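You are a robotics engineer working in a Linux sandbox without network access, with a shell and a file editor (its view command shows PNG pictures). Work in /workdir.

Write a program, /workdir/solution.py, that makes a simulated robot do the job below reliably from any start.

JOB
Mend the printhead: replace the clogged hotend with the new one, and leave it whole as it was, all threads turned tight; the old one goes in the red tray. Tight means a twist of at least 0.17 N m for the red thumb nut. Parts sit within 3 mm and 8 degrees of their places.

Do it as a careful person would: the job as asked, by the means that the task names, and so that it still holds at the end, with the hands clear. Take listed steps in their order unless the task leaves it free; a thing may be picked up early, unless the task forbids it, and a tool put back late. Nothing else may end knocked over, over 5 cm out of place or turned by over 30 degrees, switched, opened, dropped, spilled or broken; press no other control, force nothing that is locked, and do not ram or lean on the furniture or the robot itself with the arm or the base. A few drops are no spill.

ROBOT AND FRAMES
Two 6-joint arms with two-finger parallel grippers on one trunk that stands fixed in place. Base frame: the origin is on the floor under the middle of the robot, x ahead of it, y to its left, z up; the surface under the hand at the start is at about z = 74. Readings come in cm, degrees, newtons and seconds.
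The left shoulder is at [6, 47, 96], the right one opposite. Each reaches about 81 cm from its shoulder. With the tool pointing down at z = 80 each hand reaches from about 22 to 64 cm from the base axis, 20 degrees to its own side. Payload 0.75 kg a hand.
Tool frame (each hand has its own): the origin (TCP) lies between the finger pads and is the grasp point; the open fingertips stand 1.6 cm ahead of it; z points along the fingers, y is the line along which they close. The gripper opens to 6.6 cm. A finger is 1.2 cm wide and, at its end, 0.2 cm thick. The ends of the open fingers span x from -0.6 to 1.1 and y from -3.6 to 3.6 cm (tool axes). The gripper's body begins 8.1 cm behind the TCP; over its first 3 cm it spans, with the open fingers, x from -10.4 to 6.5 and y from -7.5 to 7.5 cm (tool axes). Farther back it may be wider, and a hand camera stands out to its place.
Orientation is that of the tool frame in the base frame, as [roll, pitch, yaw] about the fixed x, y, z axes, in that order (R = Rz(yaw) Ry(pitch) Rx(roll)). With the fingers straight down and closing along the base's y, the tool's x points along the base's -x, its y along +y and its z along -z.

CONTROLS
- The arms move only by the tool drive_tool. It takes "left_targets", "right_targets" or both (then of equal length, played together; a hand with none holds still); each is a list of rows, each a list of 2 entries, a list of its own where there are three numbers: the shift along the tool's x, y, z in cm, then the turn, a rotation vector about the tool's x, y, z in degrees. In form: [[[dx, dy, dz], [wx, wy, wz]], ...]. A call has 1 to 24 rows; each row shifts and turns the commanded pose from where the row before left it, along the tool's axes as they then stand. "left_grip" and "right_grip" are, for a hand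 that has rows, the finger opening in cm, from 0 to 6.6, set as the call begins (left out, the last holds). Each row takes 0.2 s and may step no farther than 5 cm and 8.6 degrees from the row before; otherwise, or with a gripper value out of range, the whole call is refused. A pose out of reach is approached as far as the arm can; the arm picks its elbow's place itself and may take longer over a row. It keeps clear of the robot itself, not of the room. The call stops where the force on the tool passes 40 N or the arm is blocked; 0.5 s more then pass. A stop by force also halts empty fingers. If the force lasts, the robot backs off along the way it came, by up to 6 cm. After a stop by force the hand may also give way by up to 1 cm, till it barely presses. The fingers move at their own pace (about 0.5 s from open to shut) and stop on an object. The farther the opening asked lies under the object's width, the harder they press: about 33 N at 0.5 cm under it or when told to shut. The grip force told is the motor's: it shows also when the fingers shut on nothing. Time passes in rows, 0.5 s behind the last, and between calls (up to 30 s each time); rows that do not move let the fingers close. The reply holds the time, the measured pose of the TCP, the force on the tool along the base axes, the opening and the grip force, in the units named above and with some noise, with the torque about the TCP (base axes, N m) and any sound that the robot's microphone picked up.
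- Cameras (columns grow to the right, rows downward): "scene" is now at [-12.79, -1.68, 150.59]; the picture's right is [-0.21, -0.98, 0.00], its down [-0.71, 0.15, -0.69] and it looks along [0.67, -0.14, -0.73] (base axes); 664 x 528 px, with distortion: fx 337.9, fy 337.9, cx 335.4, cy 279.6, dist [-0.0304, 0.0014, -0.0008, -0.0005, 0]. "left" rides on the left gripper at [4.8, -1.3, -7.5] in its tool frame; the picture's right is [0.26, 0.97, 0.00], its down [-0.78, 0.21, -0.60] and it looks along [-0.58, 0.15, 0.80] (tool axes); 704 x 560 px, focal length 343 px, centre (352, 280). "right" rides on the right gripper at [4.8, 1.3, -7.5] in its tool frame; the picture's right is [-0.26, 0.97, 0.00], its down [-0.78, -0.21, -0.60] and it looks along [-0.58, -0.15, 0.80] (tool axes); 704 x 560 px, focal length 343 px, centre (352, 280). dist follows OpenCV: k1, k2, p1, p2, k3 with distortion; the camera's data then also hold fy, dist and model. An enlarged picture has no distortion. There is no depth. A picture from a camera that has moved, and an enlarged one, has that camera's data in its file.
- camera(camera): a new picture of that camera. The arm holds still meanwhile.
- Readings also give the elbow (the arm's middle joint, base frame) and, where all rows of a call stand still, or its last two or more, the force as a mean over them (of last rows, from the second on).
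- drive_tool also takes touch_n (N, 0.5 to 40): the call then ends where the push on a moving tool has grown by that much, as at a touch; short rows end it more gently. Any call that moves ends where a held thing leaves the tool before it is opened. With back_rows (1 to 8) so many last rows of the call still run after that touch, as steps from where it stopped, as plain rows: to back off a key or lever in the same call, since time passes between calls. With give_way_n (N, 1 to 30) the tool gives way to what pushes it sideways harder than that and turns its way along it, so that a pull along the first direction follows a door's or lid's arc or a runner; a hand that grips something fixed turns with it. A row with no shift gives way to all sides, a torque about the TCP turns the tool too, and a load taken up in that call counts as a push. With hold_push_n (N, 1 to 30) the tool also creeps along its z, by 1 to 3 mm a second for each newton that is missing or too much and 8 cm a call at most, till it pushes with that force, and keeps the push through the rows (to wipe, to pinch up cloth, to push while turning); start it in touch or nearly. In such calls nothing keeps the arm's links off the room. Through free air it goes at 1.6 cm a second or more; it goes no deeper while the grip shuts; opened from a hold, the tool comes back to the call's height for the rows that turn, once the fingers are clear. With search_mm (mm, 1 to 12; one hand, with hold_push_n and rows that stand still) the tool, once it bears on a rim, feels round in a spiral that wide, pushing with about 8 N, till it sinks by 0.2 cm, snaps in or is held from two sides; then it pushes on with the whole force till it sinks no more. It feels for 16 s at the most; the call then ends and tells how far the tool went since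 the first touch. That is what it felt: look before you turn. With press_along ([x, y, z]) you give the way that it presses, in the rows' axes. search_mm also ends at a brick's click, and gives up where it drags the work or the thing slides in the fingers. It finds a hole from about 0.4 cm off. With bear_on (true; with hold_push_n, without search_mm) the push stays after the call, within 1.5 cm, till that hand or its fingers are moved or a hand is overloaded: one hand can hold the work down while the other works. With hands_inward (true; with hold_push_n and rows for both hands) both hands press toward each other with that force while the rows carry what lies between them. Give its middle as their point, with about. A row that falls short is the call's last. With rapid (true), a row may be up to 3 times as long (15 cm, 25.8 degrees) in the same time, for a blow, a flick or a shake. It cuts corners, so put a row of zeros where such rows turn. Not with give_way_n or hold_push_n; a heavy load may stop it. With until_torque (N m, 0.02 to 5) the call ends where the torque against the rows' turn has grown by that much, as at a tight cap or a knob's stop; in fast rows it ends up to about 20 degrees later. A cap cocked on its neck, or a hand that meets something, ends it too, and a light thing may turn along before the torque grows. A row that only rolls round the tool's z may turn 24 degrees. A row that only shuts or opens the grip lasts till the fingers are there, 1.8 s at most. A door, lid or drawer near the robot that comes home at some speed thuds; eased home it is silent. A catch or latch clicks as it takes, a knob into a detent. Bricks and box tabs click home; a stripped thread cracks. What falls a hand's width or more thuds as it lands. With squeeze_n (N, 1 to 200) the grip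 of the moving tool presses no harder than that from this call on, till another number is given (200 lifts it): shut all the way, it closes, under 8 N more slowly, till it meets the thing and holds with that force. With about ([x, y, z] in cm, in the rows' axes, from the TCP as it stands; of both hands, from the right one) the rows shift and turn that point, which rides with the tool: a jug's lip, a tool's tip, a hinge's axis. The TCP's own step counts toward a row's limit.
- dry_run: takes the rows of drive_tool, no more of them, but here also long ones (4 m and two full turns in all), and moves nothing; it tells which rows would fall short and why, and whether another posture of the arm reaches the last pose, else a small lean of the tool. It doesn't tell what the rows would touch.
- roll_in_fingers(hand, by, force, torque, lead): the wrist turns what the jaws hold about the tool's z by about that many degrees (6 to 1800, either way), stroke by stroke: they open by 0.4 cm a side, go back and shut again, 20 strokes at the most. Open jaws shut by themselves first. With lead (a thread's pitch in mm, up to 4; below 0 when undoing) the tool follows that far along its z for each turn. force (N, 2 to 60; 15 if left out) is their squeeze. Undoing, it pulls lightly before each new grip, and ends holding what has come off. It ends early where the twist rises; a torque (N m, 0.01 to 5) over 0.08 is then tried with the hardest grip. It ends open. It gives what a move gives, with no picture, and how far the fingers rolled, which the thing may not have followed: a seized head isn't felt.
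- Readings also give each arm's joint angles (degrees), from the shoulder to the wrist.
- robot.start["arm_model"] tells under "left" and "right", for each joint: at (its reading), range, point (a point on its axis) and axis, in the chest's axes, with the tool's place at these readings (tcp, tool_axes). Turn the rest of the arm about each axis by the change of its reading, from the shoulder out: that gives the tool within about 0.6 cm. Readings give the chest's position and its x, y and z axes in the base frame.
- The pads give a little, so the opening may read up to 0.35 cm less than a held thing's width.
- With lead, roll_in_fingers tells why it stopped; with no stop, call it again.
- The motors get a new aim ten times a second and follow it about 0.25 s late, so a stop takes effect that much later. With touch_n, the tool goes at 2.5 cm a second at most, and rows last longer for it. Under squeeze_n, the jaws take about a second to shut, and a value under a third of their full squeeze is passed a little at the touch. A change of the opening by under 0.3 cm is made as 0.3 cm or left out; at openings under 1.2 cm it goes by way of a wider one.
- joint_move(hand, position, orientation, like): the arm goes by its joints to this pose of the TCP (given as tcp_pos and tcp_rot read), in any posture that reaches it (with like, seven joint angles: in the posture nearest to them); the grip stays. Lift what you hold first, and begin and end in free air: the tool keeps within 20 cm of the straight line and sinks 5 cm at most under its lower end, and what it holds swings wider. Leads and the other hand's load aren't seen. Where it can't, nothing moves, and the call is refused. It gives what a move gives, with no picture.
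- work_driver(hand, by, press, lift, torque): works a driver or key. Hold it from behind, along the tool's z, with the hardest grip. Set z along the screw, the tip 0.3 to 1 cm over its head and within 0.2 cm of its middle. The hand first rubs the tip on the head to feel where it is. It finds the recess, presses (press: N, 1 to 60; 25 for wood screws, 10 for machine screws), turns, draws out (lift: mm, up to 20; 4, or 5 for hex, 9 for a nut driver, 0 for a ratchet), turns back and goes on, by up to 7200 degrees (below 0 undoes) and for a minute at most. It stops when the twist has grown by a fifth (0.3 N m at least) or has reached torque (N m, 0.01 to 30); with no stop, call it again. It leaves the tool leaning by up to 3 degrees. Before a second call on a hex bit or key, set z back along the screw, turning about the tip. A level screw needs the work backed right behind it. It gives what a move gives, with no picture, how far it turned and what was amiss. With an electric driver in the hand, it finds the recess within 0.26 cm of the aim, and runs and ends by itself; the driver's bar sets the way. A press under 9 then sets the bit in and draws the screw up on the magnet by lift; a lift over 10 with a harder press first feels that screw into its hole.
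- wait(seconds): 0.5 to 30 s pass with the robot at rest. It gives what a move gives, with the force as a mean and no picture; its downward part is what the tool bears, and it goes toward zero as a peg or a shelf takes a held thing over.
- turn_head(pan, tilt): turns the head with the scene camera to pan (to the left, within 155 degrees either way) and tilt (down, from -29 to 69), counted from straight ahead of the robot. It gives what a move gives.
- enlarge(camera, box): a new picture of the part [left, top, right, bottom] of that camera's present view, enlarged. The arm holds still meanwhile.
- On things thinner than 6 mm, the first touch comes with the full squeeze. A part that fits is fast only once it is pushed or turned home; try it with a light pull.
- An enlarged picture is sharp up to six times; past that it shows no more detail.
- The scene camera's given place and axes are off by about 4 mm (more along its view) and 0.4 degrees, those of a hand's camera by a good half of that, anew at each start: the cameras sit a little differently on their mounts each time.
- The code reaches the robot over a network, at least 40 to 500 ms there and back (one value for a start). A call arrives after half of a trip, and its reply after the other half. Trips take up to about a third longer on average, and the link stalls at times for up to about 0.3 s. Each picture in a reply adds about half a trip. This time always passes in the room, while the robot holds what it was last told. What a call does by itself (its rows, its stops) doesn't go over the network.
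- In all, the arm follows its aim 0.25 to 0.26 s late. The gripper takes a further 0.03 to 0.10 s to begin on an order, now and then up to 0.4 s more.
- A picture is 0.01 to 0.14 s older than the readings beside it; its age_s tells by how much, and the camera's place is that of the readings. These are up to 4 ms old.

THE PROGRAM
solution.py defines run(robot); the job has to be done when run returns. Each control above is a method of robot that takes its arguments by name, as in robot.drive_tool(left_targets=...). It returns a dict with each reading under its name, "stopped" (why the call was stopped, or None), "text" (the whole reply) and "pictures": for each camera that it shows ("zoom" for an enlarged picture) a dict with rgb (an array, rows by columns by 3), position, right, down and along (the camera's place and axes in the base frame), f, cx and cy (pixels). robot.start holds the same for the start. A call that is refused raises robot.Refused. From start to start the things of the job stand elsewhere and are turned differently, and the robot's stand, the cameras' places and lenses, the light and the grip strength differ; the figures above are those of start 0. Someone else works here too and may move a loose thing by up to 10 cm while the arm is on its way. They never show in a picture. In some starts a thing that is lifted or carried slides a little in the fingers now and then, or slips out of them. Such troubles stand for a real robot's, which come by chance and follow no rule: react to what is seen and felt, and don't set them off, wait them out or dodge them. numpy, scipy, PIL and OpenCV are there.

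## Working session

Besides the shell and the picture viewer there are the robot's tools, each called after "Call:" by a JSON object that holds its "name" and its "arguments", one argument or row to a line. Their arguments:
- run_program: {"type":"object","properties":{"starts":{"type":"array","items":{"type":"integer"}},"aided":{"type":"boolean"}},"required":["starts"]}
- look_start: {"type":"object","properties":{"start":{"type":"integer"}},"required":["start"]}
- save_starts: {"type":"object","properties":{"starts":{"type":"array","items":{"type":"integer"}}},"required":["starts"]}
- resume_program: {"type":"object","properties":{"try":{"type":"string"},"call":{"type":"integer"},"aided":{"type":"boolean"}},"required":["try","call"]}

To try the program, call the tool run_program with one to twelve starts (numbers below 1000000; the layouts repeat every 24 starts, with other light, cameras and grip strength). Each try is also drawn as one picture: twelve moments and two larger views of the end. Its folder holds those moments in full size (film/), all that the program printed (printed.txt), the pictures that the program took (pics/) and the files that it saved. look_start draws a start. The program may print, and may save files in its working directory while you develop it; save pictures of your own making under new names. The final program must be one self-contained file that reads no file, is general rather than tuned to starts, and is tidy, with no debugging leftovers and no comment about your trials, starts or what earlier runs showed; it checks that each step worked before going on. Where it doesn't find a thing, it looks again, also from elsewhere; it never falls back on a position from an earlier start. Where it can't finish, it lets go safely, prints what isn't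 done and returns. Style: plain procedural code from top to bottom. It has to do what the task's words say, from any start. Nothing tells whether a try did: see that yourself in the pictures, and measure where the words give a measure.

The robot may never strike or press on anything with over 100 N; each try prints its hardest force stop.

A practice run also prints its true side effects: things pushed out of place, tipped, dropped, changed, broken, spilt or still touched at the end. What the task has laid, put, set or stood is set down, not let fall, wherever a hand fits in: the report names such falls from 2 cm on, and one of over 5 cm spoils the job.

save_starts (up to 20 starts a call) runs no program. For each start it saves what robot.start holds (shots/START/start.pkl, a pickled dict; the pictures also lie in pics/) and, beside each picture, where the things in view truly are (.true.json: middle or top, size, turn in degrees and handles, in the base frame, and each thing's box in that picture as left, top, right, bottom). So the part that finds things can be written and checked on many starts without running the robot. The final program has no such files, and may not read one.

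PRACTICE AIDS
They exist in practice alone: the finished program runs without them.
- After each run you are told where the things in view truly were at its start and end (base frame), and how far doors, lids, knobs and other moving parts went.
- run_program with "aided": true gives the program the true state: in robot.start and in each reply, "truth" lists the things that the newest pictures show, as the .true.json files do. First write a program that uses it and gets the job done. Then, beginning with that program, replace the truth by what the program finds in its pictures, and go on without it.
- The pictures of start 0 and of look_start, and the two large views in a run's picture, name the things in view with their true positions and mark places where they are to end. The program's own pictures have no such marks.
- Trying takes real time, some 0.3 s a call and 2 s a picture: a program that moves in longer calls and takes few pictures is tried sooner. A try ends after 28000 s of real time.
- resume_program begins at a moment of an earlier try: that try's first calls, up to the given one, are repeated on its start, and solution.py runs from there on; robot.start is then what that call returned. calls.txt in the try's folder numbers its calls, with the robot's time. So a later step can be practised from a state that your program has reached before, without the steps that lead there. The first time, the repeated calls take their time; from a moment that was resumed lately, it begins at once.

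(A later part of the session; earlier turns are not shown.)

```bash
cd /workdir && cat src/f_look.py
```

```text
# ---------------------------------------------------------------- looking

CELL = 0.25
GRID = np.stack(np.meshgrid(np.arange(14, 70, CELL), np.arange(-42, 56, CELL), [TABLE_Z], indexing="ij"), -1)[:, :, 0]


def eye(hand):
    return tool(hand) @ world[hand]["mount"]


def enlarged(camera, whole, points):
    """An enlarged picture round some points, which are given in the camera's frame."""
    size = np.array(whole["rgb"].shape[1::-1], float)
    pixels = np.clip(project(whole, points), 0, size)
    half = size / 2 * np.clip((np.ptp(pixels, axis=0) / size).max(), 1 / 5, 1)
    middle = np.clip((pixels.min(0) + pixels.max(0)) / 2, half, size - half)
    corners = [int(round(v)) for v in np.r_[middle - half, middle + half]]
    return prepare(world["robot"].enlarge(camera=camera, box=corners)["pictures"]["zoom"])


def look(hand, points, margin):
    """A picture by a hand's camera of some points and a margin round them."""
    points = np.concatenate([points + step for step in corners_of(*[(-margin, margin)] * 2, [0])])
    pic = enlarged(hand, world[hand]["lens"], apply(inv(eye(hand)), points))
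    world[hand]["read"] = joints_for(hand, pic["pose"] @ inv(MOUNT[hand]))
    pic.update(hand=hand)
    debug_picture(pic)  # dbg
    return pic


def overview(pan, tilt_down):
    """A picture of the table by the head camera, with the arms out of the way."""
    for hand in SIDE:
        park(hand)
    world["robot"].turn_head(pan=pan, tilt=tilt_down)
    whole = world["robot"].camera(camera="scene")["pictures"]["scene"]
    pic = enlarged("scene", whole, apply(inv(camera_pose(whole)), corners_of((20, 68), (-38, 55), [TABLE_Z])))
    pic.update(hand=None)
    debug_picture(pic)  # dbg
    return pic


def seen_from(pic):
    return eye(pic["hand"]) if pic["hand"] else pic["pose"]


def on_printhead():
    return [name for name in things if things[name]["on"] == "printhead" and name != "printhead"]


def model_of(name):
    """A thing's model; the printhead's includes the parts that sit on it."""
    mounted = on_printhead() if name == "printhead" else []
    return KINDS[name]["model"] + [solid(apply(things[other]["pose"], part["points"]), part["paint"])
                                   for other in mounted for part in KINDS[other]["model"]]


def all_but(pic, name):
    """The models and poses in the camera of all else that a picture may show."""
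    hand = pic["hand"]
    names = standing(name, *(on_printhead() if name == "printhead" else []))
    names += [held_by(hand)] if hand and held_by(hand) not in (None, name) else []
    scene = [(KINDS[other]["model"], inv(seen_from(pic)) @ place_of(other)) for other in names]
    return scene + ([(finger_model(world[hand]["gap"]), inv(world[hand]["mount"]))] if hand else [])


def calibrate_mount(hand):
    """Find where the camera truly sits from the fingertips in its picture."""
    pic = look(hand, apply(tool(hand), corners_of((-1.5, 2), (-4.5, 4.5), (-1, 2.5))), 0)
    T, share, _ = fit(pic, finger_model(world[hand]["gap"]), inv(MOUNT[hand]), [0.25] * 6, reach=0.7)
    log("mount", hand, gap_between(inv(MOUNT[hand]), T), share)  # dbg
    if share > 0.7:
        world[hand]["mount"] = inv(T)
    return share > 0.7


def head_in_camera(hand, guess):
    return inv(forward(hand, world[hand]["read"] + offsets(hand, guess)) @ world[hand]["mount"]) @ head_pose(guess)


def doubt_head():
    """Forget how well the printhead's place was known."""
    world["doubt"][12:] = world["doubt"][:, 12:] = 0
    world["doubt"][12:, 12:] = np.diag(HEAD_DOUBT)


def learn_from_head(hand, T, information):
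    """Kalman update of the joints' offsets and the printhead's place from its pose T in a hand's camera."""
    noise = inv(information + np.eye(6) * 1e-3) + np.diag(np.square([0.005] * 3 + [0.04] * 3))
    drift = np.diag(np.square([0.03, 0.05, 0.05, 0.08, 0.08, 0.08] * 2 + [0.03, 0.03, 0.1]))
    new = guess = world["guess"]
    for n in range(3):
        expected = head_in_camera(hand, new)
        slopes = np.stack([gap_between(expected, head_in_camera(hand, new + step)) * 100 for step in np.eye(15) / 100], 1)
        miss = gap_between(expected, T) + slopes @ (new - guess)
        if n == 0 and miss @ inv(slopes @ (world["doubt"] + drift) @ slopes.T + noise) @ miss > 60:
            log("head jumped", miss)  # dbg
            doubt_head()
        doubt = world["doubt"] + drift
        gain = doubt @ slopes.T @ inv(slopes @ doubt @ slopes.T + noise)
        new = guess + gain @ miss
    world.update(guess=new, doubt=(np.eye(15) - gain @ slopes) @ doubt)


def fit_thing(pic, name, T, reach):
    """Fit a thing from a pose T in the camera.

    The printhead is finally fitted without its loose parts.  A nut's lobes are not modelled and its tilt
    shows poorly, so it keeps its tilt unless that has clearly changed.
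    """
    kind, others = KINDS[name], all_but(pic, name)
    if kind is HEAD:
        T = fit(pic, model_of(name), T, [2, 2, 2, 6, 6, 6], others, reach)[0]
        mounted = [(KINDS[other]["model"], T @ things[other]["pose"]) for other in on_printhead()]
        return fit(pic, HEAD["model"], T, [2, 2, 2, 6, 6, 6], others + mounted, 0.15)
    if kind is NUT:
        free = fit(pic, NUT["model"], T, [0.5, 0.5, 0.5, 5, 5, 1], others, reach, within=NUT["within"])
        if norm(gap_between(T, free[0])[3:]) > 6:
            return free
        return fit(pic, NUT["model"], moved_to(T, free[0][:3, 3]), [0.5] * 3 + [0.05] * 3, others, 0.1, within=NUT["within"])
    return fit(pic, kind["model"], T, [0.5, 0.5, 0.5, 6, 12, 6], others, reach, kind is HOTEND, kind["within"])


def with_depth_of(T, known, within):
    """A shiny part's distance is measured poorly: keep the known one if the part has not moved across the view."""
    sight = T[:3, 3] / norm(T[:3, 3])
    slid = sight * (known[:3, 3] @ sight)
    return moved_to(T, slid) if norm(slid - known[:3, 3]) < within and norm(slid - T[:3, 3]) < 0.6 else T


def fit_roll(pic, name, T):
    """Only the heater block's edges tell how a hotend is rolled, so all rolls are tried; the known one is favoured."""
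    others = all_but(pic, name)
    fits = [fit(pic, HOTEND["model"], T @ turn(y=roll), [0.3, 0.3, 0.3, 3, 4, 3], others, 0.12, True, HOTEND["within"])
            for roll in range(-90, 90, 10)]
    return max(fits, key=lambda f: f[1] - 0.0003 * norm(gap_between(T, f[0])[3:]))


def measure(pic, name, reach=0.5):
    """Refine a thing's place from a picture of a hand's camera; tells whether it was there."""
    expected = inv(seen_from(pic)) @ place_of(name)
    starts = [(expected, reach * factor, 0.8) for factor in (0.3, 1, 3)]
    if things[name]["on"] in SIDE:
        pinch = inv(world[pic["hand"]]["mount"]) @ shift(z=1.15)
        starts += [(pinch @ shift(z=slide) @ turn(y=swing) @ inv(pinch) @ expected, reach, 0.62)
                   for swing in (0, 15, -15, 30, -30, 50, -50, 75, -75) for slide in (0, 0.5)]
    T, share, information = expected, 0.0, None
    for start, far, enough in starts:
        if share < enough:
            T, share, information = max((T, share, information), fit_thing(pic, name, start, far), key=lambda f: f[1])
    if KINDS[name] is HOTEND and 0.3 < share < 0.88:
        T, share, information = max((T, share + 0.02, information), fit_roll(pic, name, T), key=lambda f: f[1])
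    if KINDS[name] is HOTEND and things[name]["on"] == "printhead":
        T = with_depth_of(T, inv(seen_from(pic)) @ head_pose() @ HOMES[name], 0.15)
    elif KINDS[name] is HOTEND and things[name]["on"] in SIDE:
        T = with_depth_of(T, expected, 0.05)
    debug_measure(pic, name, expected, T, share)  # dbg
    if share < 0.5:
        return False
    if name == "printhead":
        learn_from_head(pic["hand"], T, information)
    else:
        note(name, seen_from(pic) @ T, things[name]["on"])
    return True


def resting(name, R, x, y, height=TABLE_Z):
    """The pose of a thing that lies at x, y on a level surface, turned by R."""
    return shift(x, y, height - apply(R, points_of(KINDS[name]["model"]))[:, 2].min()) @ R


def pixel_grid(low, high, counts):
    return np.stack(np.meshgrid(*map(np.linspace, low, high, counts)), -1)


def unexplained(pic, scene):
    """A picture's paints without those of the known things."""
    size = np.array(pic["rgb"].shape[1::-1])
    pixels = pixel_grid((0, 0), size - 1, size // 4)
    depth, paint, _ = (v.reshape(pixels.shape[:2]) for v in cast(scene, rays(pic, pixels.reshape(-1, 2))))
    known = np.dstack([paint == k for k in range(len(HUES))]).astype(np.uint8)
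    slack = int(0.8 * pic["f"] / (seen_from(pic)[2, 3] - TABLE_Z) / 4) + 1
    return pic["paint"] * (1 - cv2.resize(cv2.dilate(known, np.ones((3, 3)), iterations=slack), size.tolist()))


def patches_of(pic, paint, size):
    """The places on the table with most of a paint within a thing's size."""
    points = GRID + [0, 0, 1.8]
    seen = apply(inv(seen_from(pic)), points)
    pixels = project(pic, seen)
    flat = sample(paint, pixels) * in_picture(pic, pixels) * (seen[..., 2] > 1)
    dense = cv2.GaussianBlur(flat, (0, 0), size / 2 / CELL)
    window = 2 * int(size / CELL) + 1
    peaks = (dense == cv2.dilate(dense, np.ones((window, window)))) & (dense > 0.08)
    return points[peaks][np.argsort(-dense[peaks])][:6]


def match_paints(pic, paints, model, T, colour, size, others):
    """Slide a model (pose T on the table) onto the paints round it; returns how well they overlap and the pose."""
    camera = seen_from(pic)
    middle = apply(inv(camera), T[:3, 3])
    half = 1.4 * size * pic["f"] / middle[2]
    pixels = pixel_grid(project(pic, middle) - half, project(pic, middle) + half, (36, 36))
    seen = (sample(paints, pixels) * in_picture(pic, pixels)[..., None]).reshape(-1, len(HUES))
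    ways, inside = rays(pic, pixels.reshape(-1, 2)), in_picture(pic, pixels).ravel()
    for n in range(2):
        _, paint, owner = cast([(model, inv(camera) @ T)] + others, ways)
        drawn = (paint[:, None] == np.arange(len(HUES))) & ((owner == 0) & inside)[:, None]
        if min(drawn[:, colour].sum(), seen[:, colour].sum()) < 5:
            return 0.0, T
        if n == 0:
            there, here = (camera[:3, :3] @ np.average(ways, 0, w[:, colour]) for w in (seen, drawn))
            T = shift(*(there / there[2] - here / here[2]) * (TABLE_Z + 1.8 - camera[2, 3])) @ T
    return np.minimum(drawn, seen).sum() / np.maximum(drawn, seen).sum(), T


def search(pic, name, near=None):
    """Look for a thing all over the table in a picture, lying any way up; tells whether it was found."""
    kind, model, others, camera = KINDS[name], model_of(name), all_but(pic, name), seen_from(pic)
    colour, paints = PAINTS.index(kind["paint"]), unexplained(pic, others)
    spots = [spot for spot in patches_of(pic, paints[..., colour], kind["size"]) if near is None or norm(spot[:2] - near) < 25]
    fingers = others[-1:] if pic["hand"] else []
    guesses = [head_pose() @ HOMES[name]] if name in HOMES and near is not None else []
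    for rest in kind["rests"]:
        yaws = range(0, 360, 360 if kind is NUT and abs(rest[2, 2]) > 0.9 else 20)
        tried = [match_paints(pic, paints, model, resting(name, turn(z=yaw) @ rest, *spot[:2]), colour, kind["size"], fingers)
                 for spot in spots for yaw in yaws]
        guesses += [T for overlap, T in sorted(tried, key=lambda guess: -guess[0])[:3] if overlap > 0.3]
    spread = [1, 1, 1, 5, 5, 12] if pic["hand"] else [1, 1, 0.4, 3, 3, 12]
    best, place = 0.0, None
    for guess in guesses:
        T, share, _ = fit(pic, model, inv(camera) @ guess, spread, others, 0.8, kind is HOTEND, kind["within"], guess[:3, :3])
        overlap = match_paints(pic, paints, model, camera @ T, colour, kind["size"], others)[0]
        log("  guess", name, (camera @ T)[:3, 3], heading((camera @ T)[:3, 0]), tilt(camera @ T), overlap, share)  # dbg
        if overlap > 0.45 and share > (0.45 if pic["hand"] or kind["size"] > 5 else 0.25) and overlap * share > best:
            best, place = overlap * share, camera @ T
    if place is None:
        return False
    if name == "printhead":
        world["guess"][12:] = *place[:2, 3], heading(place[:3, 0])
        doubt_head()
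        things[name]["lost"] = False
    else:
        on_top = name in HOMES and not things["printhead"]["lost"] and (abs((inv(head_pose()) @ place)[:2, 3]) < [6.5, 5.8]).all()
        note(name, place, "printhead" if on_top else "table")
    things[name]["rough"] = not pic["hand"]
    return True


def view_from(hand, point, swing, distance=21):
    """Aim a hand's camera at a point, from its shoulder's side but swung round by some angle."""
    use(hand)
    R = turn(z=heading(point - SHOULDER[hand]) + swing) @ STRAIGHT_DOWN @ turn(y=10)
    travel(hand, leaned_in(hand, moved_to(R, point - apply(R @ MOUNT[hand], [0, 0, distance])), point))


def find(name):
    """Look for a thing whose place is not known: by the head camera, then from above by the hands' cameras."""
    last = place_of(name)[:2, 3] if norm(place_of(name)[:2, 3]) else None
    if search(overview(5, 52), name, last):
        return
    spots = [(x, y) for x in (34, 48) for y in (30, 10, -15)]
    for x, y in spots if last is None else [last] + sorted(spots, key=lambda spot: norm(spot - last))[:3]:
        hand, point = "left" if y > 0 else "right", np.array([x, y, TABLE_Z + 2])
        for swing in (0, 80, -80):
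            view_from(hand, point, swing, 27)
            if search(look(hand, point[None], 14), name):
                return
    if not search(overview(-10, 58), name):
        raise GiveUp(f"the {name} is nowhere to be seen")


def see(hand, *names):
    """Measure some things in one picture, searching round about for any that is not where it was."""
    bodies = [body_of(name)[8 if name == "printhead" else 0:] for name in names]
    pic = look(hand, np.concatenate(bodies), 4 if things[names[0]]["rough"] else 0.9)
    for name in names:
        if not things[name]["rough"] and measure(pic, name):
            continue
        if things[name]["on"] == hand:
            raise Mishap(f"the {name} is not seen in the fingers")
        last = place_of(name)[:3, 3]
        lose(name)
        if not search(pic, name, last[:2]):
            pic = look(hand, last[None], 14)
            search(pic, name, last[:2])
        if things[name]["lost"] or not measure(pic, name) or norm(place_of(name)[:3, 3] - last) > 3:
            raise Mishap(f"the {name} is not where it was")


def nearest_hand(point):
    return min(SIDE, key=lambda hand: norm(point[:2] - SHOULDER[hand][:2]))


def make_sure_of(name):
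    """Find a thing if it is lost, and look at it from close by if only the head camera has seen it."""
    if things[name]["lost"]:
        find(name)
    if things[name]["rough"]:
        point = place_of(name)[:3, 3]
        view_from(nearest_hand(point), point, 0, 19 if KINDS[name]["size"] < 5 else 26)
        see(nearest_hand(point), name)


def calibrate(hand):
    """Learn an arm's errors from three views of the printhead."""
    for swing in (0, 55, -55):
        view_from(hand, apply(head_pose(), [0, 0, 4]), swing)
        pic = look(hand, body_of("printhead"), 2)
        if not measure(pic, "printhead", 1.5):
            lose("printhead")
            raise Mishap("the printhead is not where it was")
        things["printhead"]["rough"] = False


def map_table(pic):
    """Mark where something unknown stands on the table, and where the table ends."""
    seen = apply(inv(pic["pose"]), GRID)
    shade = np.log(sample(pic["smooth"], project(pic, seen)) ** 2 + 0.03)
    edges = np.abs(cv2.GaussianBlur(shade, (0, 0), 0.8) - cv2.GaussianBlur(shade, (0, 0), 1.6)).max(2) > 0.016
    known = cast(all_but(pic, None), (seen / seen[..., 2:]).reshape(-1, 3))[2].reshape(edges.shape) >= 0
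    edges &= cv2.dilate(known.astype(np.uint8), np.ones((3, 3)), iterations=int(1.5 / CELL)) == 0
    _, labels, stats, _ = cv2.connectedComponentsWithStats(cv2.dilate(edges.astype(np.uint8), np.ones((3, 3))))
    clutter = edges & (stats[:, 2:4].max(1) * CELL > 4)[labels]
    across = cv2.dilate(edges.astype(np.uint8), np.ones((7, 3)))[:, np.abs(GRID[0, :, 1]) < 30].mean(1)
    edge = np.flatnonzero((across > 0.6) & (GRID[:, 0, 0] < head_pose()[0, 3])).max(initial=3) - 3
    clutter[:edge] = True
    world.update(clutter=clutter | ~in_picture(pic, project(pic, seen)), edge=GRID[edge, 0, 0])


def cells_of(points):
    return np.round((points[..., :2] - GRID[0, 0, :2]) / CELL).astype(np.int32)


def room(*but):
    """For each cell of the table, how far it lies from the nearest thing or edge."""
    taken = world["clutter"].astype(np.uint8)
    for name in standing(*but):
        cv2.fillConvexPoly(taken, cv2.convexHull(cells_of(body_of(name))[:, ::-1].copy()), 1)
    return cv2.distanceTransform(1 - taken, cv2.DIST_L2, 5) * CELL
```

```bash
cd /workdir && cat src/g_carry.py src/h_drag.py
```

```text
# ---------------------------------------------------------------- choosing holds and places

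GENTLE, HARDEST = 22, 200
GRIPPER_CORNERS = gripper_points(3.2)[ConvexHull(gripper_points(3.2)).vertices]


def strain(hand, poses, most_lean=58, slack=0):
    """How awkward each of some tool poses is; infinite where the arm cannot work so."""
    lean = 180 - tilt(poses)
    lowest = (poses[:, 2, :3] @ GRIPPER_CORNERS.T).min(1) + poses[:, 2, 3] - TABLE_Z
    costs = np.where((lean < most_lean + 3 * slack) & (lowest > -0.12 - 0.1 * slack), (lean / 12) ** 2 + (lowest < 0.1), np.inf)
    able = np.isfinite(costs)
    if able.any():
        _, shoulder, elbow, roll, pitch, spin = (joints_for(hand, poses[able]) - offsets(hand)).T
        fine = ((shoulder < 66 + slack) & (elbow > 42 - 2 * slack) & (elbow < 150) & (abs(roll) < 100)
                & (abs(pitch - 68) < 52 + slack) & (abs(spin) < 168 + 2 * slack))
        costs[able] += np.where(fine, np.maximum(52 - elbow, 0) / 10 + (spin / 150) ** 2, np.inf)
    return costs


def hits(T, width, *but, margin=0.2):
    """Whether the gripper, opened for some width, would meet anything at pose T."""
    points = apply(T, gripper_points(width + 1))
    return any(touches(KINDS[name]["model"], apply(inv(place_of(name)), points), margin) for name in standing(*but))


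def table_places(name, rests=(np.eye(4),)):
    """Poses at which a part can be laid on the table, and what speaks against each."""
    free, spots = room(name)[::10, ::10], GRID[::10, ::10, :2]
    need = max(KINDS[name]["size"] + 1.6, 4.3)
    reach = np.min([np.linalg.norm(spots - shoulder[:2], axis=2) for shoulder in SHOULDER.values()], axis=0)
    costs = (np.linalg.norm(spots - place_of(name)[:2, 3], axis=2) / 10 + np.maximum(need + 1 - free, 0) * 1.5
             + np.maximum(world["edge"] + 12 - spots[..., 0], 0) * 0.3)
    usable = (free > need - 1) & (reach < 61) & (reach > 28)
    if not usable.any():
        raise GiveUp(f"there is no room for the {name}")
    best = np.argsort(costs[usable])[:70]
    lying = np.array([resting(name, turn(z=yaw) @ rest, 0, 0) for rest in rests for yaw in range(0, 360, 30)])
    return np.concatenate([shift(*spot) @ lying for spot in spots[usable][best]]), np.repeat(costs[usable][best], len(lying))


def tray_places(name):
    """Poses at which the old hotend lies well inside the tray."""
    poses = [resting(name, turn(z=yaw) @ turn(y=roll), x, y, 0.4)
             for x in (-2.5, 0, 2.5) for y in (-1.2, 0, 1.2) for yaw in range(0, 360, 15) for roll in (0, 90, 180, 270)]
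    poses = np.array([T for T in poses if (np.abs(apply(T, points_of(HOTEND["model"]))[:, :2]) < [5.2, 3.7]).all()])
    return place_of("tray") @ poses, np.linalg.norm(poses[:, :2, 3], axis=1) / 5


def home_places(name):
    """Poses at which a part is in its place on the printhead."""
    turns = ([turn(z=yaw) for yaw in range(0, 360, 30)] if name in NUTS
             else [turn()] if name == "cover" else [turn(), turn(y=180)])
    return head_pose() @ HOMES[name] @ np.array(turns), np.zeros(len(turns))


def best_hold(name, goals, costs, most_lean=58):
    """The hand and hold that suit a part both where it lies and at one of its goals, or None."""
    here, choices, options = place_of(name), KINDS[name]["holds"], []
    if KINDS[name] is HOTEND:
        choices = choices + hotend_holds(gap_between(level(here), here)[4])
    lowered = shift(z=TABLE_Z - body_of(name)[:, 2].min()) if things[name]["on"] == "table" else np.eye(4)
    for hand in SIDE:
        first = strain(hand, lowered @ here @ np.array([hold["pose"] for hold in choices]))
        for k in np.flatnonzero(np.isfinite(first)):
            total = first[k] + choices[k]["price"] + costs + strain(hand, goals @ choices[k]["pose"], most_lean)
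            options.append((total.min(), hand, k, total.argmin()))
    for cost, hand, k, j in sorted(options):
        pose, width = choices[k]["pose"], choices[k]["width"]
        if cost < np.inf and not hits(here @ pose, width, margin=0.12) and not hits(goals[j] @ pose, width, name):
            log("hold", name, hand, width, cost, "lean", 180 - tilt(here @ pose), 180 - tilt(goals[j] @ pose), goals[j][:3, 3], "tilt", tilt(here), tilt(goals[j]))  # dbg
            return hand, choices[k]
    return None


def onward_costs(name, stops, goals, costs, most_lean):
    """What it costs to take a part from each of some stops to one of its goals."""
    best = np.full(len(stops), np.inf)
    goals, costs = goals[np.isfinite(costs)], costs[np.isfinite(costs)]
    for hand in SIDE:
        for hold in KINDS[name]["holds"]:
            last = (costs + strain(hand, goals @ hold["pose"], most_lean)).min(initial=np.inf)
            if last < np.inf:
                best = np.minimum(best, last + hold["price"] + strain(hand, stops @ hold["pose"]))
    return best


def plan(name, places, most_lean):
    """The hand and hold for a part, and where to lay it down on the way if no hold suits both ends."""
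    goals, costs = places(name)
    choice = best_hold(name, goals, costs, most_lean)
    if choice:
        return *choice, None
    stops, prices = table_places(name, KINDS[name]["rests"])
    for hop in range(3):
        goals, costs = stops, prices + onward_costs(name, stops, goals, costs, 58 if hop else most_lean)
        choice = best_hold(name, goals, costs)
        if choice:
            return *choice, (goals, costs)
    lose(name)
    raise Mishap(f"no hand can take the {name} to its place")


def best_goal(hand, name, goals, costs):
    """The goal that suits the way in which a hand holds a part."""
    tools = goals @ inv(things[name]["pose"])
    total = costs + np.minimum(strain(hand, tools), strain(hand, tools, slack=3) + 3)
    for j in np.argsort(total)[:min(np.isfinite(total).sum(), 100)]:
        if not hits(tools[j], world[hand]["width"], margin=-0.1):
            return goals[j]
    raise Mishap(f"the {name} cannot be put in place as it is held")


# ---------------------------------------------------------------- carrying

def with_printhead(name):
    return ("printhead", name) if things[name]["on"] == "printhead" and name != "printhead" else (name,)


def rise(hand, by, speed=1.0):
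    move(hand, leaned_in(hand, shift(z=by) @ tool(hand)), speed=speed)


def check_grip(hand, name):
    if abs(world[hand]["gap"] - world[hand]["width"]) > 0.45:
        raise Mishap(f"the fingers missed the {name}")


def hover(hand, name, hold):
    """Look at a thing from behind a hold; tells whether it lies as was thought."""
    use(hand)
    planned = place_of(name)
    travel(hand, planned @ hold["pose"] @ shift(z=-6))
    see(hand, *with_printhead(name))
    step = gap_between(planned, place_of(name))
    return norm(step[:3]) < 1 and norm(step[3:]) < 7


def take_hold(hand, name, hold):
    """Bring the open fingers round a thing and close them."""
    world[hand]["width"] = hold["width"]
    move(hand, place_of(name) @ hold["pose"] @ shift(z=-3), grip=hold["width"] + 1)
    see(hand, *with_printhead(name))
    settle(hand, place_of(name) @ hold["pose"] @ shift(z=-2.2), within=0.2)
    settle(hand, place_of(name) @ hold["pose"], within=0.08, tries=4, speed=0.7)
    grip(hand, 0, squeeze_n=GENTLE)
    check_grip(hand, name)


def pick_up(hand, name, hold):
    take_hold(hand, name, hold)
    note(name, place_of(name), hand)
    start = tool(hand)
    move(hand, shift(z=1.0) @ start, speed=0.5, free=False)
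    move(hand, shift(z=3.2) @ start, speed=0.7)
    see(hand, name)


def release(hand):
    """Ease off the push, open the fingers and draw them back."""
    ease_off(hand)
    grip(hand, min(max(world[hand]["width"] + 1, world[hand]["gap"]), 6.6))
    move(hand, leaned_in(hand, tool(hand) @ shift(z=-3.5)), speed=1.0)


def let_go(hand, name, on):
    note(name, place_of(name), on)
    release(hand)


def set_down(hand, name, goals, costs):
    """Lay a held part on the table or in the tray."""
    goal = best_goal(hand, name, goals, costs)
    travel(hand, shift(z=3.2) @ goal @ inv(things[name]["pose"]))
    held = things[name]["pose"]
    seen = measure(look(hand, body_of(name), 0.9), name)
    if norm(gap_between(held, things[name]["pose"])[3:]) > 8:
        goal = best_goal(hand, name, goals, costs)
        travel(hand, shift(z=3.2) @ goal @ inv(things[name]["pose"]))
    target = goal @ inv(things[name]["pose"])
    move(hand, shift(z=1.4) @ target, speed=1.0, free=seen)
    move(hand, shift(z=-0.4) @ target, speed=0.45, free=False)
    log("set down at", (tool(hand) - target)[:3, 3])  # dbg
    if seen and tool(hand)[2, 3] > target[2, 3] + 1.2:
        cv2.circle(world["clutter"].view(np.uint8), cells_of(goal[:3, 3])[::-1].tolist(), int(5 / CELL), 1, -1)
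        raise Mishap(f"something lies under the {name}")
    let_go(hand, name, "table")
    see(hand, name)


def fetch(name, places, most_lean=58):
    """Pick a part up with a hold that suits one of its places; returns the hand."""
    make_sure_of(name)
    for _ in range(10):
        hand, hold, stop = plan(name, places, most_lean)
        if hover(hand, name, hold):
            pick_up(hand, name, hold)
            if stop is None:
                return hand
            set_down(hand, name, *stop)
    raise Mishap(f"the {name} could not be taken the right way")


def miss_of(name):
    """The step from a part's place on the printhead to where it is, without turns that make no difference."""
    step = min((gap_between(goal, place_of(name)) for goal in home_places(name)[0]), key=lambda step: norm(step[3:]))
    off = apply(inv(head_pose() @ HOMES[name]), place_of(name)[:3, 3])
    return np.r_[off, step[3:5], 0 if name in NUTS else step[5]]


def seated(name):
    miss = miss_of(name)
    return name in standing() and norm(miss[:3]) < 0.24 and norm(miss[3:]) < 6.5


def line_up(hand, name, target_for, height):
    """Hold a part at some height over its place, and correct by sight till it is right above it."""
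    for _ in range(3):
        settle(hand, shift(z=height) @ target_for(), speed=1.0)
        see(hand, "printhead", name)
        if off_by(hand, shift(z=height) @ target_for()) < 0.1:
            break


def mount(name):
    """Put the new hotend or the cover in its place."""
    make_sure_of("printhead")
    make_sure_of(name)
    if seated(name):
        return
    hand = fetch(name, home_places)

    def target():
        return best_goal(hand, name, *home_places(name)) @ inv(things[name]["pose"])

    travel(hand, shift(z=5.5) @ target())
    see(hand, "printhead", name)
    checkpoint("over " + name)  # dbg
    for _ in range(4):
        line_up(hand, name, target, 2.0)
        move(hand, shift(z=0.8) @ target(), speed=0.3, free=False)
        move(hand, shift(z=-0.4) @ target(), speed=0.3, free=False)
        see(hand, "printhead", name)
        if norm(miss_of(name)[:3]) < 0.3:
            break
        move(hand, shift(z=2.0) @ tool(hand), speed=0.5, free=False)
    else:
        raise Mishap(f"the {name} does not go into its place")
    let_go(hand, name, "printhead")
    see(hand, "printhead", name)
    if not seated(name):
        raise Mishap(f"the {name} does not sit right")


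def lay_aside(name):
    """Take a part off the printhead and stand it on the table."""
    make_sure_of(name)
    if things[name]["on"] != "table":
        set_down(fetch(name, table_places), name, *table_places(name))


def in_tray(name):
    return (np.abs(apply(inv(place_of("tray")), body_of(name))) < [6.7, 5.2, 3.4]).all()


def scrap(name):
    """Lay the old hotend in the tray."""
    make_sure_of("tray")
    hand = fetch(name, tray_places)
    travel(hand, shift(z=4.2) @ best_goal(hand, name, *tray_places(name)) @ inv(things[name]["pose"]))
    see(hand, "tray", name)
    set_down(hand, name, *tray_places(name))
    if not in_tray(name):
        raise Mishap(f"the {name} is not inside the tray")


# ---------------------------------------------------------------- dragging the printhead

UPRIGHT_REACH = 57.3
FOOTPRINT = np.concatenate([corners_of(np.linspace(-6.5, 6.5, 14), (-5.8, 5.8), [0]),
                            corners_of((-6.5, 6.5), np.linspace(-5.8, 5.8, 12), [0])])


def handles():
    """Holds by which the printhead can be dragged: the cover's body, its fan or, with the cover off, a stud's post."""
    if seated("cover"):
        return [dict(hold, pose=HOMES["cover"] @ hold["pose"]) for hold in COVER["holds"] if hold["width"] > 2]
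    return [hold for x, y in STUDS for hold in holds((x, y, 3.8), 1.55, range(0, 360, 30), most_lean=32)]


def drag(goals, costs):
    """Slide the printhead to the best of some poses that it has a clear way to; tells whether there was one."""
    start, free = head_pose(), room("printhead", *on_printhead())

    def clearance(T):
        cells = cells_of(np.linspace(apply(start, FOOTPRINT), apply(T, FOOTPRINT), 12))
        return free[tuple(np.clip(cells, 0, np.array(free.shape) - 1).T)].min()

    costs = costs + 4 * np.maximum(min(clearance(start), 1.5) - np.array([clearance(T) for T in goals]), 0)
    options = []
    for hand in SIDE:
        for hold in handles():
            first = strain(hand, (start @ hold["pose"])[None], 35, slack=1)[0]
            if first < np.inf and not hits(start @ hold["pose"], hold["width"]):
                total = costs + 0.2 * (first + strain(hand, goals @ hold["pose"], 35, slack=1))
                options.append((total.min(), hand, hold, goals[total.argmin()]))
    cost, hand, hold, goal = min(options, key=lambda option: option[0], default=[np.inf] * 4)
    if cost == np.inf:
        return False
    log("drag", hand, hold["width"], "lean", 180 - tilt(hold["pose"]), "by", (goal - start)[:3, 3], "clear", clearance(start), clearance(goal), cost)  # dbg
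    if not hover(hand, "printhead", hold):
        return True
    take_hold(hand, "printhead", hold)
    start = head_pose()
    grasp = inv(start) @ tool(hand)
    lag = np.zeros(2)
    for _ in range(3):
        move(hand, shift(*lag) @ goal @ grasp, speed=0.5, free=False)
        short = (goal @ grasp - tool(hand))[:2, 3]
        lag = np.clip(lag + 0.8 * short, -2.5, 2.5)
        if norm(short) < 0.6:
            break
    reached = tool(hand) @ inv(grasp)
    world["guess"][12:] = *reached[:2, 3], heading(reached[:3, 0])
    world["dragged"] = world["dragged"] @ inv(start) @ head_pose()
    doubt_head()
    release(hand)
    see(hand, "printhead")
    return True


def beyond_reach(T):
    """How far the studs of a printhead at pose T lie beyond where a hand can work from straight above."""
    studs = apply(T, [(x, y, 0) for x, y in STUDS])
    return max(norm((stud - SHOULDER[nearest_hand(stud)])[:2]) for stud in studs) - UPRIGHT_REACH


def bring_in_reach():
    make_sure_of("printhead")
    for _ in range(4):
        if beyond_reach(head_pose()) < 0:
            return
        steps = [step for step in corners_of(np.arange(-12, 3), np.arange(-12, 13), [0])
                 if beyond_reach(shift(*step) @ head_pose()) < -1]
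        if not steps or not drag(np.array([shift(*step) @ head_pose() for step in steps]), np.linalg.norm(steps, axis=1) / 2):
            break
    if beyond_reach(head_pose()) > 1:
        raise GiveUp("the printhead cannot be brought within reach")


def put_back():
    """Undo the dragging, as far as a hand reaches."""
    make_sure_of("printhead")
    for _ in range(3):
        step = gap_between(world["dragged"], np.eye(4))
        if norm(step[:3]) > 1.5 or abs(step[5]) > 8:
            parts = np.linspace(1, 0.3, 15)
            drag(np.array([nudge(head_pose(), step * part) for part in parts]), (1 - parts) * norm(step[:3]) * 2)
    if norm(world["dragged"][:3, 3]) > 4:
        raise Mishap("the printhead does not go back to where it stood")
```

```bash
cd /workdir && cat src/i_nuts.py src/j_job.py src/z_debug.py; cat tools/vis.py tools/build.sh tools/ed.py tools/ov.py tools/s1.py
```

```text
# ---------------------------------------------------------------- the nuts

STROKE = 163
NUT_WIDTH = 2.25
NUT_HOLD = shift(z=1.82) @ STRAIGHT_DOWN
PER_STROKE = 2 * STROKE / 360 * THREAD_PITCH
TIGHT, TWIST_PER_DEGREE = 0.27, 0.011


def on_stud(hand, name, height, spin):
    """The tool's pose for a nut that stands at some height over its seat."""
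    return with_spin(hand, head_pose() @ HOMES[name] @ shift(z=height) @ NUT_HOLD, spin)


def sits_on_stud(name):
    miss = miss_of(name)
    return norm(miss[:2]) < 0.3 and abs(miss[2]) < THREAD_LENGTH + 0.3 and norm(miss[3:]) < 8


def come_over_nut(name, way):
    """Bring a hand over a nut on its stud, wound up for a stroke that does it up (way 1) or undoes it (-1)."""
    hand = nearest_hand(place_of(name)[:3, 3])
    first = way * STROKE * SIDE[hand]
    use(hand)
    travel(hand, on_stud(hand, name, 4.5, world[hand]["read"][5]))
    spin_to(hand, first, grip=NUT_WIDTH + 1)
    see(hand, "printhead", name)
    if beyond_reach(head_pose()) > 1:
        raise Mishap("the printhead is out of reach")
    settle(hand, on_stud(hand, name, miss_of(name)[2] + 2, first), within=0.2)
    world[hand]["width"] = NUT_WIDTH
    return hand


def wind_up(hand, name, spin):
    """Let go of a nut, roll the wrist back and centre the open fingers on it anew; returns its height over its seat."""
    if abs(world[hand]["read"][5] - spin) > 5 or world[hand]["gap"] < NUT_WIDTH + 0.4:
        spin_to(hand, spin, grip=NUT_WIDTH + 0.7)
    see(hand, "printhead", name)
    if not sits_on_stud(name):
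        raise Mishap(f"the {name} is not on its stud")
    settle(hand, on_stud(hand, name, miss_of(name)[2], spin), within=0.1, tries=4, speed=0.7)
    return miss_of(name)[2]


def comes_off(hand, name):
    """Pull lightly at a gripped nut; if it stays, it is left to its thread."""
    start = tool(hand)
    note(name, place_of(name), hand)
    for pull in (0.9, 1.5):
        move(hand, shift(z=pull) @ start, speed=0.4, free=False)
        risen = tool(hand)[2, 3] - start[2, 3]
        log("pull", risen)  # dbg
        if risen > 0.6:
            return True
        if risen < 0.12:
            break
    move(hand, shift(z=-0.1) @ start, speed=0.5, free=False)
    ease_off(hand)
    note(name, place_of(name), "printhead")
    return False


def unscrew(name):
    """Take a nut off its stud and stand it on the table."""
    bring_in_reach()
    make_sure_of(name)
    if not sits_on_stud(name):
        return lay_aside(name)
    hand = come_over_nut(name, -1)
    last, height = STROKE * SIDE[hand], 0.0
    for _ in range(12):
        height = max(height, wind_up(hand, name, -last) - 0.1) + PER_STROKE
        spin_to(hand, last, grip=0, squeeze_n=HARDEST)
        check_grip(hand, name)
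        if height > THREAD_LENGTH - 0.03 and comes_off(hand, name):
            break
    else:
        raise Mishap(f"the {name} does not come off")
    rise(hand, 1.5, speed=0.7)
    checkpoint("off " + name)  # dbg
    set_down(hand, name, *table_places(name))


def start_nut(name):
    """Set a nut on its stud and turn it till the thread has caught; returns the hand."""
    hand = fetch(name, home_places, most_lean=3)
    first = STROKE * SIDE[hand]

    def offset():
        return apply(things[name]["pose"], [0, 0, -1.15]) - apply(inv(NUT_HOLD), [0, 0, -1.15])

    def target():
        if norm(offset()[:2]) > 0.25 or abs(offset()[2]) > 0.5 or tilt(things[name]["pose"]) < 174:
            raise Mishap(f"the {name} has shifted in the fingers")
        return on_stud(hand, name, THREAD_LENGTH, first) @ shift(*-offset())

    travel(hand, on_stud(hand, name, 3.2, world[hand]["read"][5]))
    for _ in range(4):
        spin_to(hand, first)
        see(hand, "printhead", name)
        line_up(hand, name, target, 0.7)
        log("in hand", offset(), 180 - tilt(things[name]["pose"]))  # dbg
        checkpoint("over " + name)  # dbg
        move(hand, shift(z=-0.45) @ target(), speed=0.3, free=False)
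        log("bears at", miss_of(name))  # dbg
        spin_to(hand, -first, until_torque=0.2)
        if not comes_off(hand, name):
            return hand
    raise Mishap(f"the {name} does not catch its thread")


def turn_till_tight(hand, last, idle):
    """Turn a nut on in short steps up to the stroke's end, watching the twist; tells whether it came tight.

    idle gathers the twists felt so far, most of which show only the wrist's own friction.
    """
    twists, loaded = [TIGHT - 0.05], 0
    while abs(last - world[hand]["read"][5]) > 4:
        step = min(np.clip((TIGHT + 0.04 - twists[-1]) / TWIST_PER_DEGREE, 5, 23), abs(last - world[hand]["read"][5]))
        spin_to(hand, world[hand]["read"][5] + np.sign(last) * step)
        idle.append(world[hand]["twist"])
        twists.append(idle[-1] - np.clip(np.median(idle), 0, 0.1))
        loaded = loaded + 1 if twists[-1] > 0.13 else 0
        if twists[-1] > TIGHT or loaded > 3:
            log("twists", np.array(twists[-4:]))  # dbg
            return twists[-1] > TIGHT or np.mean(twists[-3:]) > 0.21
    return False


def screw_on(name):
    """Put a nut on its stud and turn it tight."""
    bring_in_reach()
    make_sure_of(name)
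    if sits_on_stud(name):
        hand, height = come_over_nut(name, 1), miss_of(name)[2]
    else:
        hand, height = start_nut(name), THREAD_LENGTH - PER_STROKE
    first, idle = STROKE * SIDE[hand], [0.0]
    for _ in range(12):
        height += 0.3 * (wind_up(hand, name, first) - height)
        log("height", height)  # dbg
        if height > PER_STROKE + 0.09:
            spin_to(hand, -first, grip=0, squeeze_n=HARDEST, until_torque=0.2)
            idle.append(world[hand]["twist"])
        else:
            grip(hand, 0, squeeze_n=HARDEST)
        check_grip(hand, name)
        if turn_till_tight(hand, -first, idle):
            break
        height -= PER_STROKE
    else:
        raise Mishap(f"the {name} does not come tight")
    release(hand)
    see(hand, "printhead", name)
    if min(height, miss_of(name)[2]) > 0.25:
        unscrew(name)
        raise Mishap(f"the {name} jammed before it was home")


# ---------------------------------------------------------------- the job

def survey():
    """Find the things and the free room on the table."""
    pic = overview(5, 52)
    missing = [name for name in ("printhead", "tray", "new hotend") if things[name]["lost"] and not search(pic, name)]
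    for name in missing:
        find(name)
    map_table(pic)


def get_ready(hand):
    grip(hand, 6.6)
    calibrate_mount(hand)
    if things["printhead"]["lost"]:
        find("printhead")
    calibrate(hand)


def free_hands():
    """Put down what is held, or leave it where it sits on the printhead, and draw the hands up."""
    for hand in SIDE:
        name = held_by(hand)
        if name and (sits_on_stud(name) if name in NUTS else norm(miss_of(name)[:3]) < 0.4):
            let_go(hand, name, "printhead")
        elif name:
            move(hand, leaned_in(hand, shift(z=2) @ tool(hand)), speed=0.7, free=False)
            set_down(hand, name, *table_places(name, KINDS[name]["rests"]))
        elif tool(hand)[2, 3] < TABLE_Z + 12:
            release(hand)


def persist(step, *arguments):
    """Do a step, and after a mishap begin it anew from how things then stand."""
    for attempt in range(6):
        try:
            if attempt:
                free_hands()
            return step(*arguments)
        except Mishap as mishap:
            print(f"Trying again: {mishap}.")
            log("MISHAP", mishap, traceback.format_exc())  # dbg
    raise GiveUp("it went wrong too often")


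STEPS = [("find the things", survey), ("get the right hand ready", get_ready, "right"),
         ("get the left hand ready", get_ready, "left"),
         ("take off the first nut", unscrew, NUTS[0]), ("take off the second nut", unscrew, NUTS[1]),
         ("take off the cover", lay_aside, "cover"), ("put the old hotend in the tray", scrap, "old hotend"),
         ("fit the new hotend", mount, "new hotend"), ("fit the cover", mount, "cover"),
         ("tighten the first nut", screw_on, NUTS[0]), ("tighten the second nut", screw_on, NUTS[1]),
         ("put the printhead back", put_back)]


def run(robot):
    robot, done = debug_begin(robot)  # dbg
    if not done:  # dbg
        begin(robot)
    try:
        for _, step, *arguments in STEPS[done:]:
            persist(step, *arguments)
            done += 1
            checkpoint("step%d" % done, done)  # dbg
        print("The printhead is mended.")
    except (GiveUp, robot.Refused) as trouble:
        log("GIVEUP", traceback.format_exc())  # dbg
        print(f"Stopped: {trouble}. Not done: {', '.join(step[0] for step in STEPS[done:])}.")
    try:
        persist(free_hands)
        for hand in SIDE:
            persist(park, hand)
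    except (GiveUp, robot.Refused) as trouble:
        print(f"The hands could not be drawn clear: {trouble}.")


import pickle, base64, zlib, time, traceback
np.set_printoptions(precision=2, suppress=True, linewidth=220)
COUNT = [0]
LOG = []
def log(*a):
    if not LOG: LOG.append(open("log.txt", "a"))
    r = world.get("robot")
    print("%4d %6.1f" % (getattr(r, "n", 0), getattr(r, "last", {}).get("time_s", 0)), *[("%.2f" % v if isinstance(v, (float, np.floating)) else v) for v in a], file=LOG[0], flush=True)
def plain_world():
    w = {k: v for k, v in world.items() if k != "robot"}
    for h in SIDE:
        w[h] = dict(w[h], lens={k: (v.shape if k == "rgb" else v) for k, v in w[h]["lens"].items() if k in ("rgb", "f", "cx", "cy")})
    return w
def set_world(w, t):
    world.update(w); things.clear(); things.update(t)
    for h in SIDE:
        if isinstance(world[h]["lens"]["rgb"], tuple): world[h]["lens"]["rgb"] = np.zeros(world[h]["lens"]["rgb"], np.uint8)
def debug_picture(pic):
    COUNT[0] += 1
    keep = {k: v for k, v in pic.items() if k not in ("smooth", "paint", "pose", "dist", "rgb")}
    keep["png"] = cv2.imencode(".jpg", pic["rgb"], [cv2.IMWRITE_JPEG_QUALITY, 97, cv2.IMWRITE_JPEG_SAMPLING_FACTOR, cv2.IMWRITE_JPEG_SAMPLING_FACTOR_444])[1]
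    w = plain_world(); w.pop("clutter", None)
    pickle.dump({"pic": keep, "world": w, "things": things, "truth": world["robot"].last.get("truth")}, open("p%03d.pkl" % COUNT[0], "wb"))
    log("[p%03d]" % COUNT[0])
def debug_reply(hand, r, n, options):
    extra = ' | '.join(l for l in r['text'].split('\n') if l and not l.startswith(('left_', 'right_', 'chest', 'head pan', 'time_s', 'left joints', 'right joints')))
    log(" ", hand[0], n, options or "", "pos", tool(hand)[:3, 3], "spin %.0f" % world[hand]["read"][5], "F", r[hand + "_contact_force"], "Tz", r[hand + "_torque"][2], "gap", r[hand + "_finger_gap"], "%.0fN" % r[hand + "_grip_force"], r["stopped"] or "", extra[:300])
def debug_move(hand, target, way, miss, distance, free):
    a = world[hand]
    log("     off", gap_between(target, tool(hand)), "" if free else "pressing", "play", a["play"], "sag", a["sag"])
    pickle.dump((hand, way, miss, distance, free, a["play"].copy(), a["sag"].copy(), a["read"].copy()), open("moves.pkl", "ab"))
def debug_measure(pic, name, expected, T, share):
    P = seen_from(pic) @ T
    log("   measure", name, things[name]["on"], share, "innov", gap_between(expected, T), ("home", gap_between(head_pose() @ HOMES[name], P).round(2).tolist()) if name in HOMES and norm(gap_between(head_pose() @ HOMES[name], P)[:3]) < 6 else P[:3, 3])
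class Counted:
    def __init__(self, robot, n=0):
        self.robot, self.n, self.start, self.Refused, self.last = robot, n, robot.start, robot.Refused, robot.start
    def __getattr__(self, name):
        def call(**k):
            self.n += 1
            r = getattr(self.robot, name)(**k)
            self.last = dict(self.last, **r)
            return r
        return call
DONE = [0]
def checkpoint(name, done=None):
    if done: DONE[0] = done
    pickle.dump((world["robot"].n, COUNT[0], dict(plain_world(), done=DONE[0]), things), open("ck_%s.pkl" % name.replace(" ", "_"), "wb"))
    log("== checkpoint", name, "cpu %.0f" % time.process_time(), STEPS[done - 1][0] if done else "")
def debug_begin(robot):
    if "SAVED" not in globals(): return Counted(robot), 0
    restore(robot); DONE[0] = world["done"]
    return world["robot"], DONE[0]
def restore(robot):
    n, COUNT[0], w, t = pickle.loads(zlib.decompress(base64.b64decode(SAVED)))
    set_world(dict(w, robot=Counted(robot, n)), t)

import sys,pickle,numpy as np,cv2,glob
for f in sorted(glob.glob('/workdir/src/[a-z]_*.py')): exec(compile(open(f).read(),f,'exec'))
def log(*a): print(*[("%.2f" % v if isinstance(v, (float, np.floating)) else v) for v in a])
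def load(n,setw=True):
    d=pickle.load(open(n if n.endswith('.pkl') else glob.glob('/workdir/runs/'+n+'.pkl')[0],'rb'))
    p=dict(d['pic'])
    if 'png' in p: p['rgb']=cv2.imdecode(p.pop('png'),1)
    if 'hand' not in p: p['hand']=d['hand'] if d['hand'] in SIDE else None
    if setw:
        w=d['world']
        for h in SIDE: w[h].setdefault('lens',dict(rgb=(560,704,3),f=342.9,cx=352,cy=280))
        set_world(w,d.get('things',{}))
    return d,prepare(p)
def draw(pic,items,out=None,sc=1,gamma=0.8,creases=False):
    im=((pic['rgb'][:,:,::-1]/255.)**gamma*255).astype(np.uint8).copy()
    if sc!=1: im=cv2.resize(im,None,fx=sc,fy=sc,interpolation=cv2.INTER_CUBIC)
    for model,T,others in items:
        P,n,i,o=outline(pic,model,T,others,4,creases or model is HOTEND['model'])
        if not len(P): continue
        u=project(pic,apply(T,P)); off,cl=find_edges(pic,u,n,i,o,4)
        for a,b,c in zip(u,off,cl):
            cv2.circle(im,tuple(np.round((a+0.5)*sc*16-8).astype(int)),14,(0,255,0) if abs(b)<1.5 and c>0.12 else (255,255,0) if c>0.12 else (255,0,255),-1,cv2.LINE_AA,4)
    if out: cv2.imwrite(out,im)
    return im
def draw_things(pic,names=None,**k):
    names=names or [n for n in things if not things[n]['lost']]
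    it=[]
    for n in names:
        T=inv(seen_from(pic))@place_of(n); o=all_but(pic,n)
        if n=='printhead': o=o+[(KINDS[m]['model'],T@things[m]['pose']) for m in on_printhead()]
        it.append((KINDS[n]['model'],T,o))
    return draw(pic,it,**k)
def wire(pic,model,T,im=None,col=(0,255,0)):
    if im is None: im=((pic['rgb'][:,:,::-1]/255.)**0.7*255).astype(np.uint8).copy()
    eye=np.r_[inv(T)[:3,3],1]
    for p in model:
        e=p['edges']; fr=np.c_[e[:,6:10]@eye>0,e[:,10:14]@eye>0]; e=e[fr.any(1) if len(e)<=18 else fr[:,0]!=fr[:,1]]
        for x in e:
            X=apply(T,x[:6].reshape(2,3))
            if (X[:,2]>0.5).all():
                u=project(pic,X); cv2.line(im,tuple((u[0]*16).astype(int)),tuple((u[1]*16).astype(int)),col,1,cv2.LINE_AA,4)
    return im
def grid(ims,cols,out='/workdir/view/a.png',sc=1):
    h=max(i.shape[0] for i in ims);w=max(i.shape[1] for i in ims)
    W=np.zeros((h*((len(ims)+cols-1)//cols),w*cols,3),np.uint8)
    for k,i in enumerate(ims): W[h*(k//cols):h*(k//cols)+i.shape[0],w*(k%cols):w*(k%cols)+i.shape[1]]=i
    if sc!=1: W=cv2.resize(W,None,fx=sc,fy=sc,interpolation=cv2.INTER_AREA)
    cv2.imwrite(out,W)
def truth_of(s):
    import json
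    t=json.load(open('/workdir/shots/%d/pics/000_scene.true.json'%(s%24)))
    return t['things'] if isinstance(t,dict) else t
def fresh():
    things.clear()
    for name in KINDS: things[name]={"on":"printhead","pose":HOMES.get(name,np.eye(4)),"lost":False}
    for name in ("tray","new hotend"): things[name]["on"]="table"
    for name in ("printhead","tray","new hotend"): things[name].update(pose=np.eye(4),lost=True)
def load_ck(run,name):
    n,c,w,t=pickle.load(open(glob.glob('/workdir/runs/%s*/ck_%s.pkl'%(run,name))[0],'rb')); set_world(w,t)
#!/bin/bash
# build.sh EXPFILE|- [RUN CHECKPOINT]
cd /workdir; E=$1; [ "$E" = - ] && E=/dev/null; cat src/[a-z]_*.py $E > solution.py
if [ -n "$2" ]; then python3 -c "
import base64,zlib,pickle,glob
f=glob.glob('runs/$2*/ck_$3.pkl')[0]; b=open(f,'rb').read(); print(f,'call',pickle.loads(b)[0])
open('solution.py','a').write('\nSAVED=%r\n'%base64.b64encode(zlib.compress(b)))"; fi
python3 -m py_compile solution.py; python3 -m pyflakes solution.py 2>/dev/null | head
def sub(f,a,b,cnt=1):
    f='/workdir/src/'+f; s=open(f).read(); assert a in s,(f,a); open(f,'w').write(s.replace(a,b,cnt))
def between(f,a,b,new):
    f='/workdir/src/'+f; s=open(f).read(); i=s.index(a); j=s.index(b,i); open(f,'w').write(s[:i]+new+s[j:])
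exec(open('/workdir/tools/vis.py').read())
# ov.py cols scale run/pNNN... : pictures with the believed things measured and drawn
ims=[]
for n in sys.argv[3:]:
    d,pic=load(n)
    if pic['hand']:
        for name in things:
            if not things[name]['lost'] and in_picture(pic,project(pic,apply(inv(seen_from(pic)),place_of(name)[:3,3]+[0,0,1]))) and (name=='printhead' or norm(place_of(name)[:3,3]-tool(pic['hand'])[:3,3])<12): measure(pic,name)
    im=draw_things(pic,gamma=0.7); cv2.putText(im,n[-4:],(3,24),0,0.9,(0,255,255),2); ims.append(im)
grid(ims,int(sys.argv[1]),sc=float(sys.argv[2]))
exec(open('/workdir/tools/vis.py').read())
import time
verbose=len(sys.argv)>1
if not verbose: log=lambda *a:None
ims=[]
for s in [int(a) for a in sys.argv[1:]] or (0,2,5,8,9,11,12,13,15,20,22,23):
    d,pic=load('013_start%d/p002'%s); fresh(); t0=time.time(); out=''
    for n,tn in (('printhead','printhead'),('tray','red tray'),('new hotend','new hotend')):
        ok=search(pic,n); t=[t for t in truth_of(s) if t['name']==tn and 'centre' in t][0]
        P=place_of(n); out+=' | %s %s %s %.0f t%.0f'%(n[:4],ok,P[:2,3]-t['centre'][:2],wrap(heading(P[:3,0])-t['yaw']),tilt(P))
    print(s,out,'%.1fs'%(time.time()-t0))
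    map_table(pic); r=room()
    im=sample(pic['rgb'],project(pic,apply(inv(pic['pose']),GRID)))[:,:,::-1].copy()
    im[r==0]=im[r==0]//2+np.array([0,0,127],np.uint8); im[r>4.3]=im[r>4.3]//2+np.array([0,100,0],np.uint8); im[r>6]=im[r>6]//2+np.array([0,127,0],np.uint8)
    for h in SIDE: im[np.abs(np.linalg.norm(GRID[...,:2]-SHOULDER[h][:2],axis=2)-57.5)<0.15]=(255,0,0)
    ims.append(im[::-1,::-1])
grid(ims,3)
```

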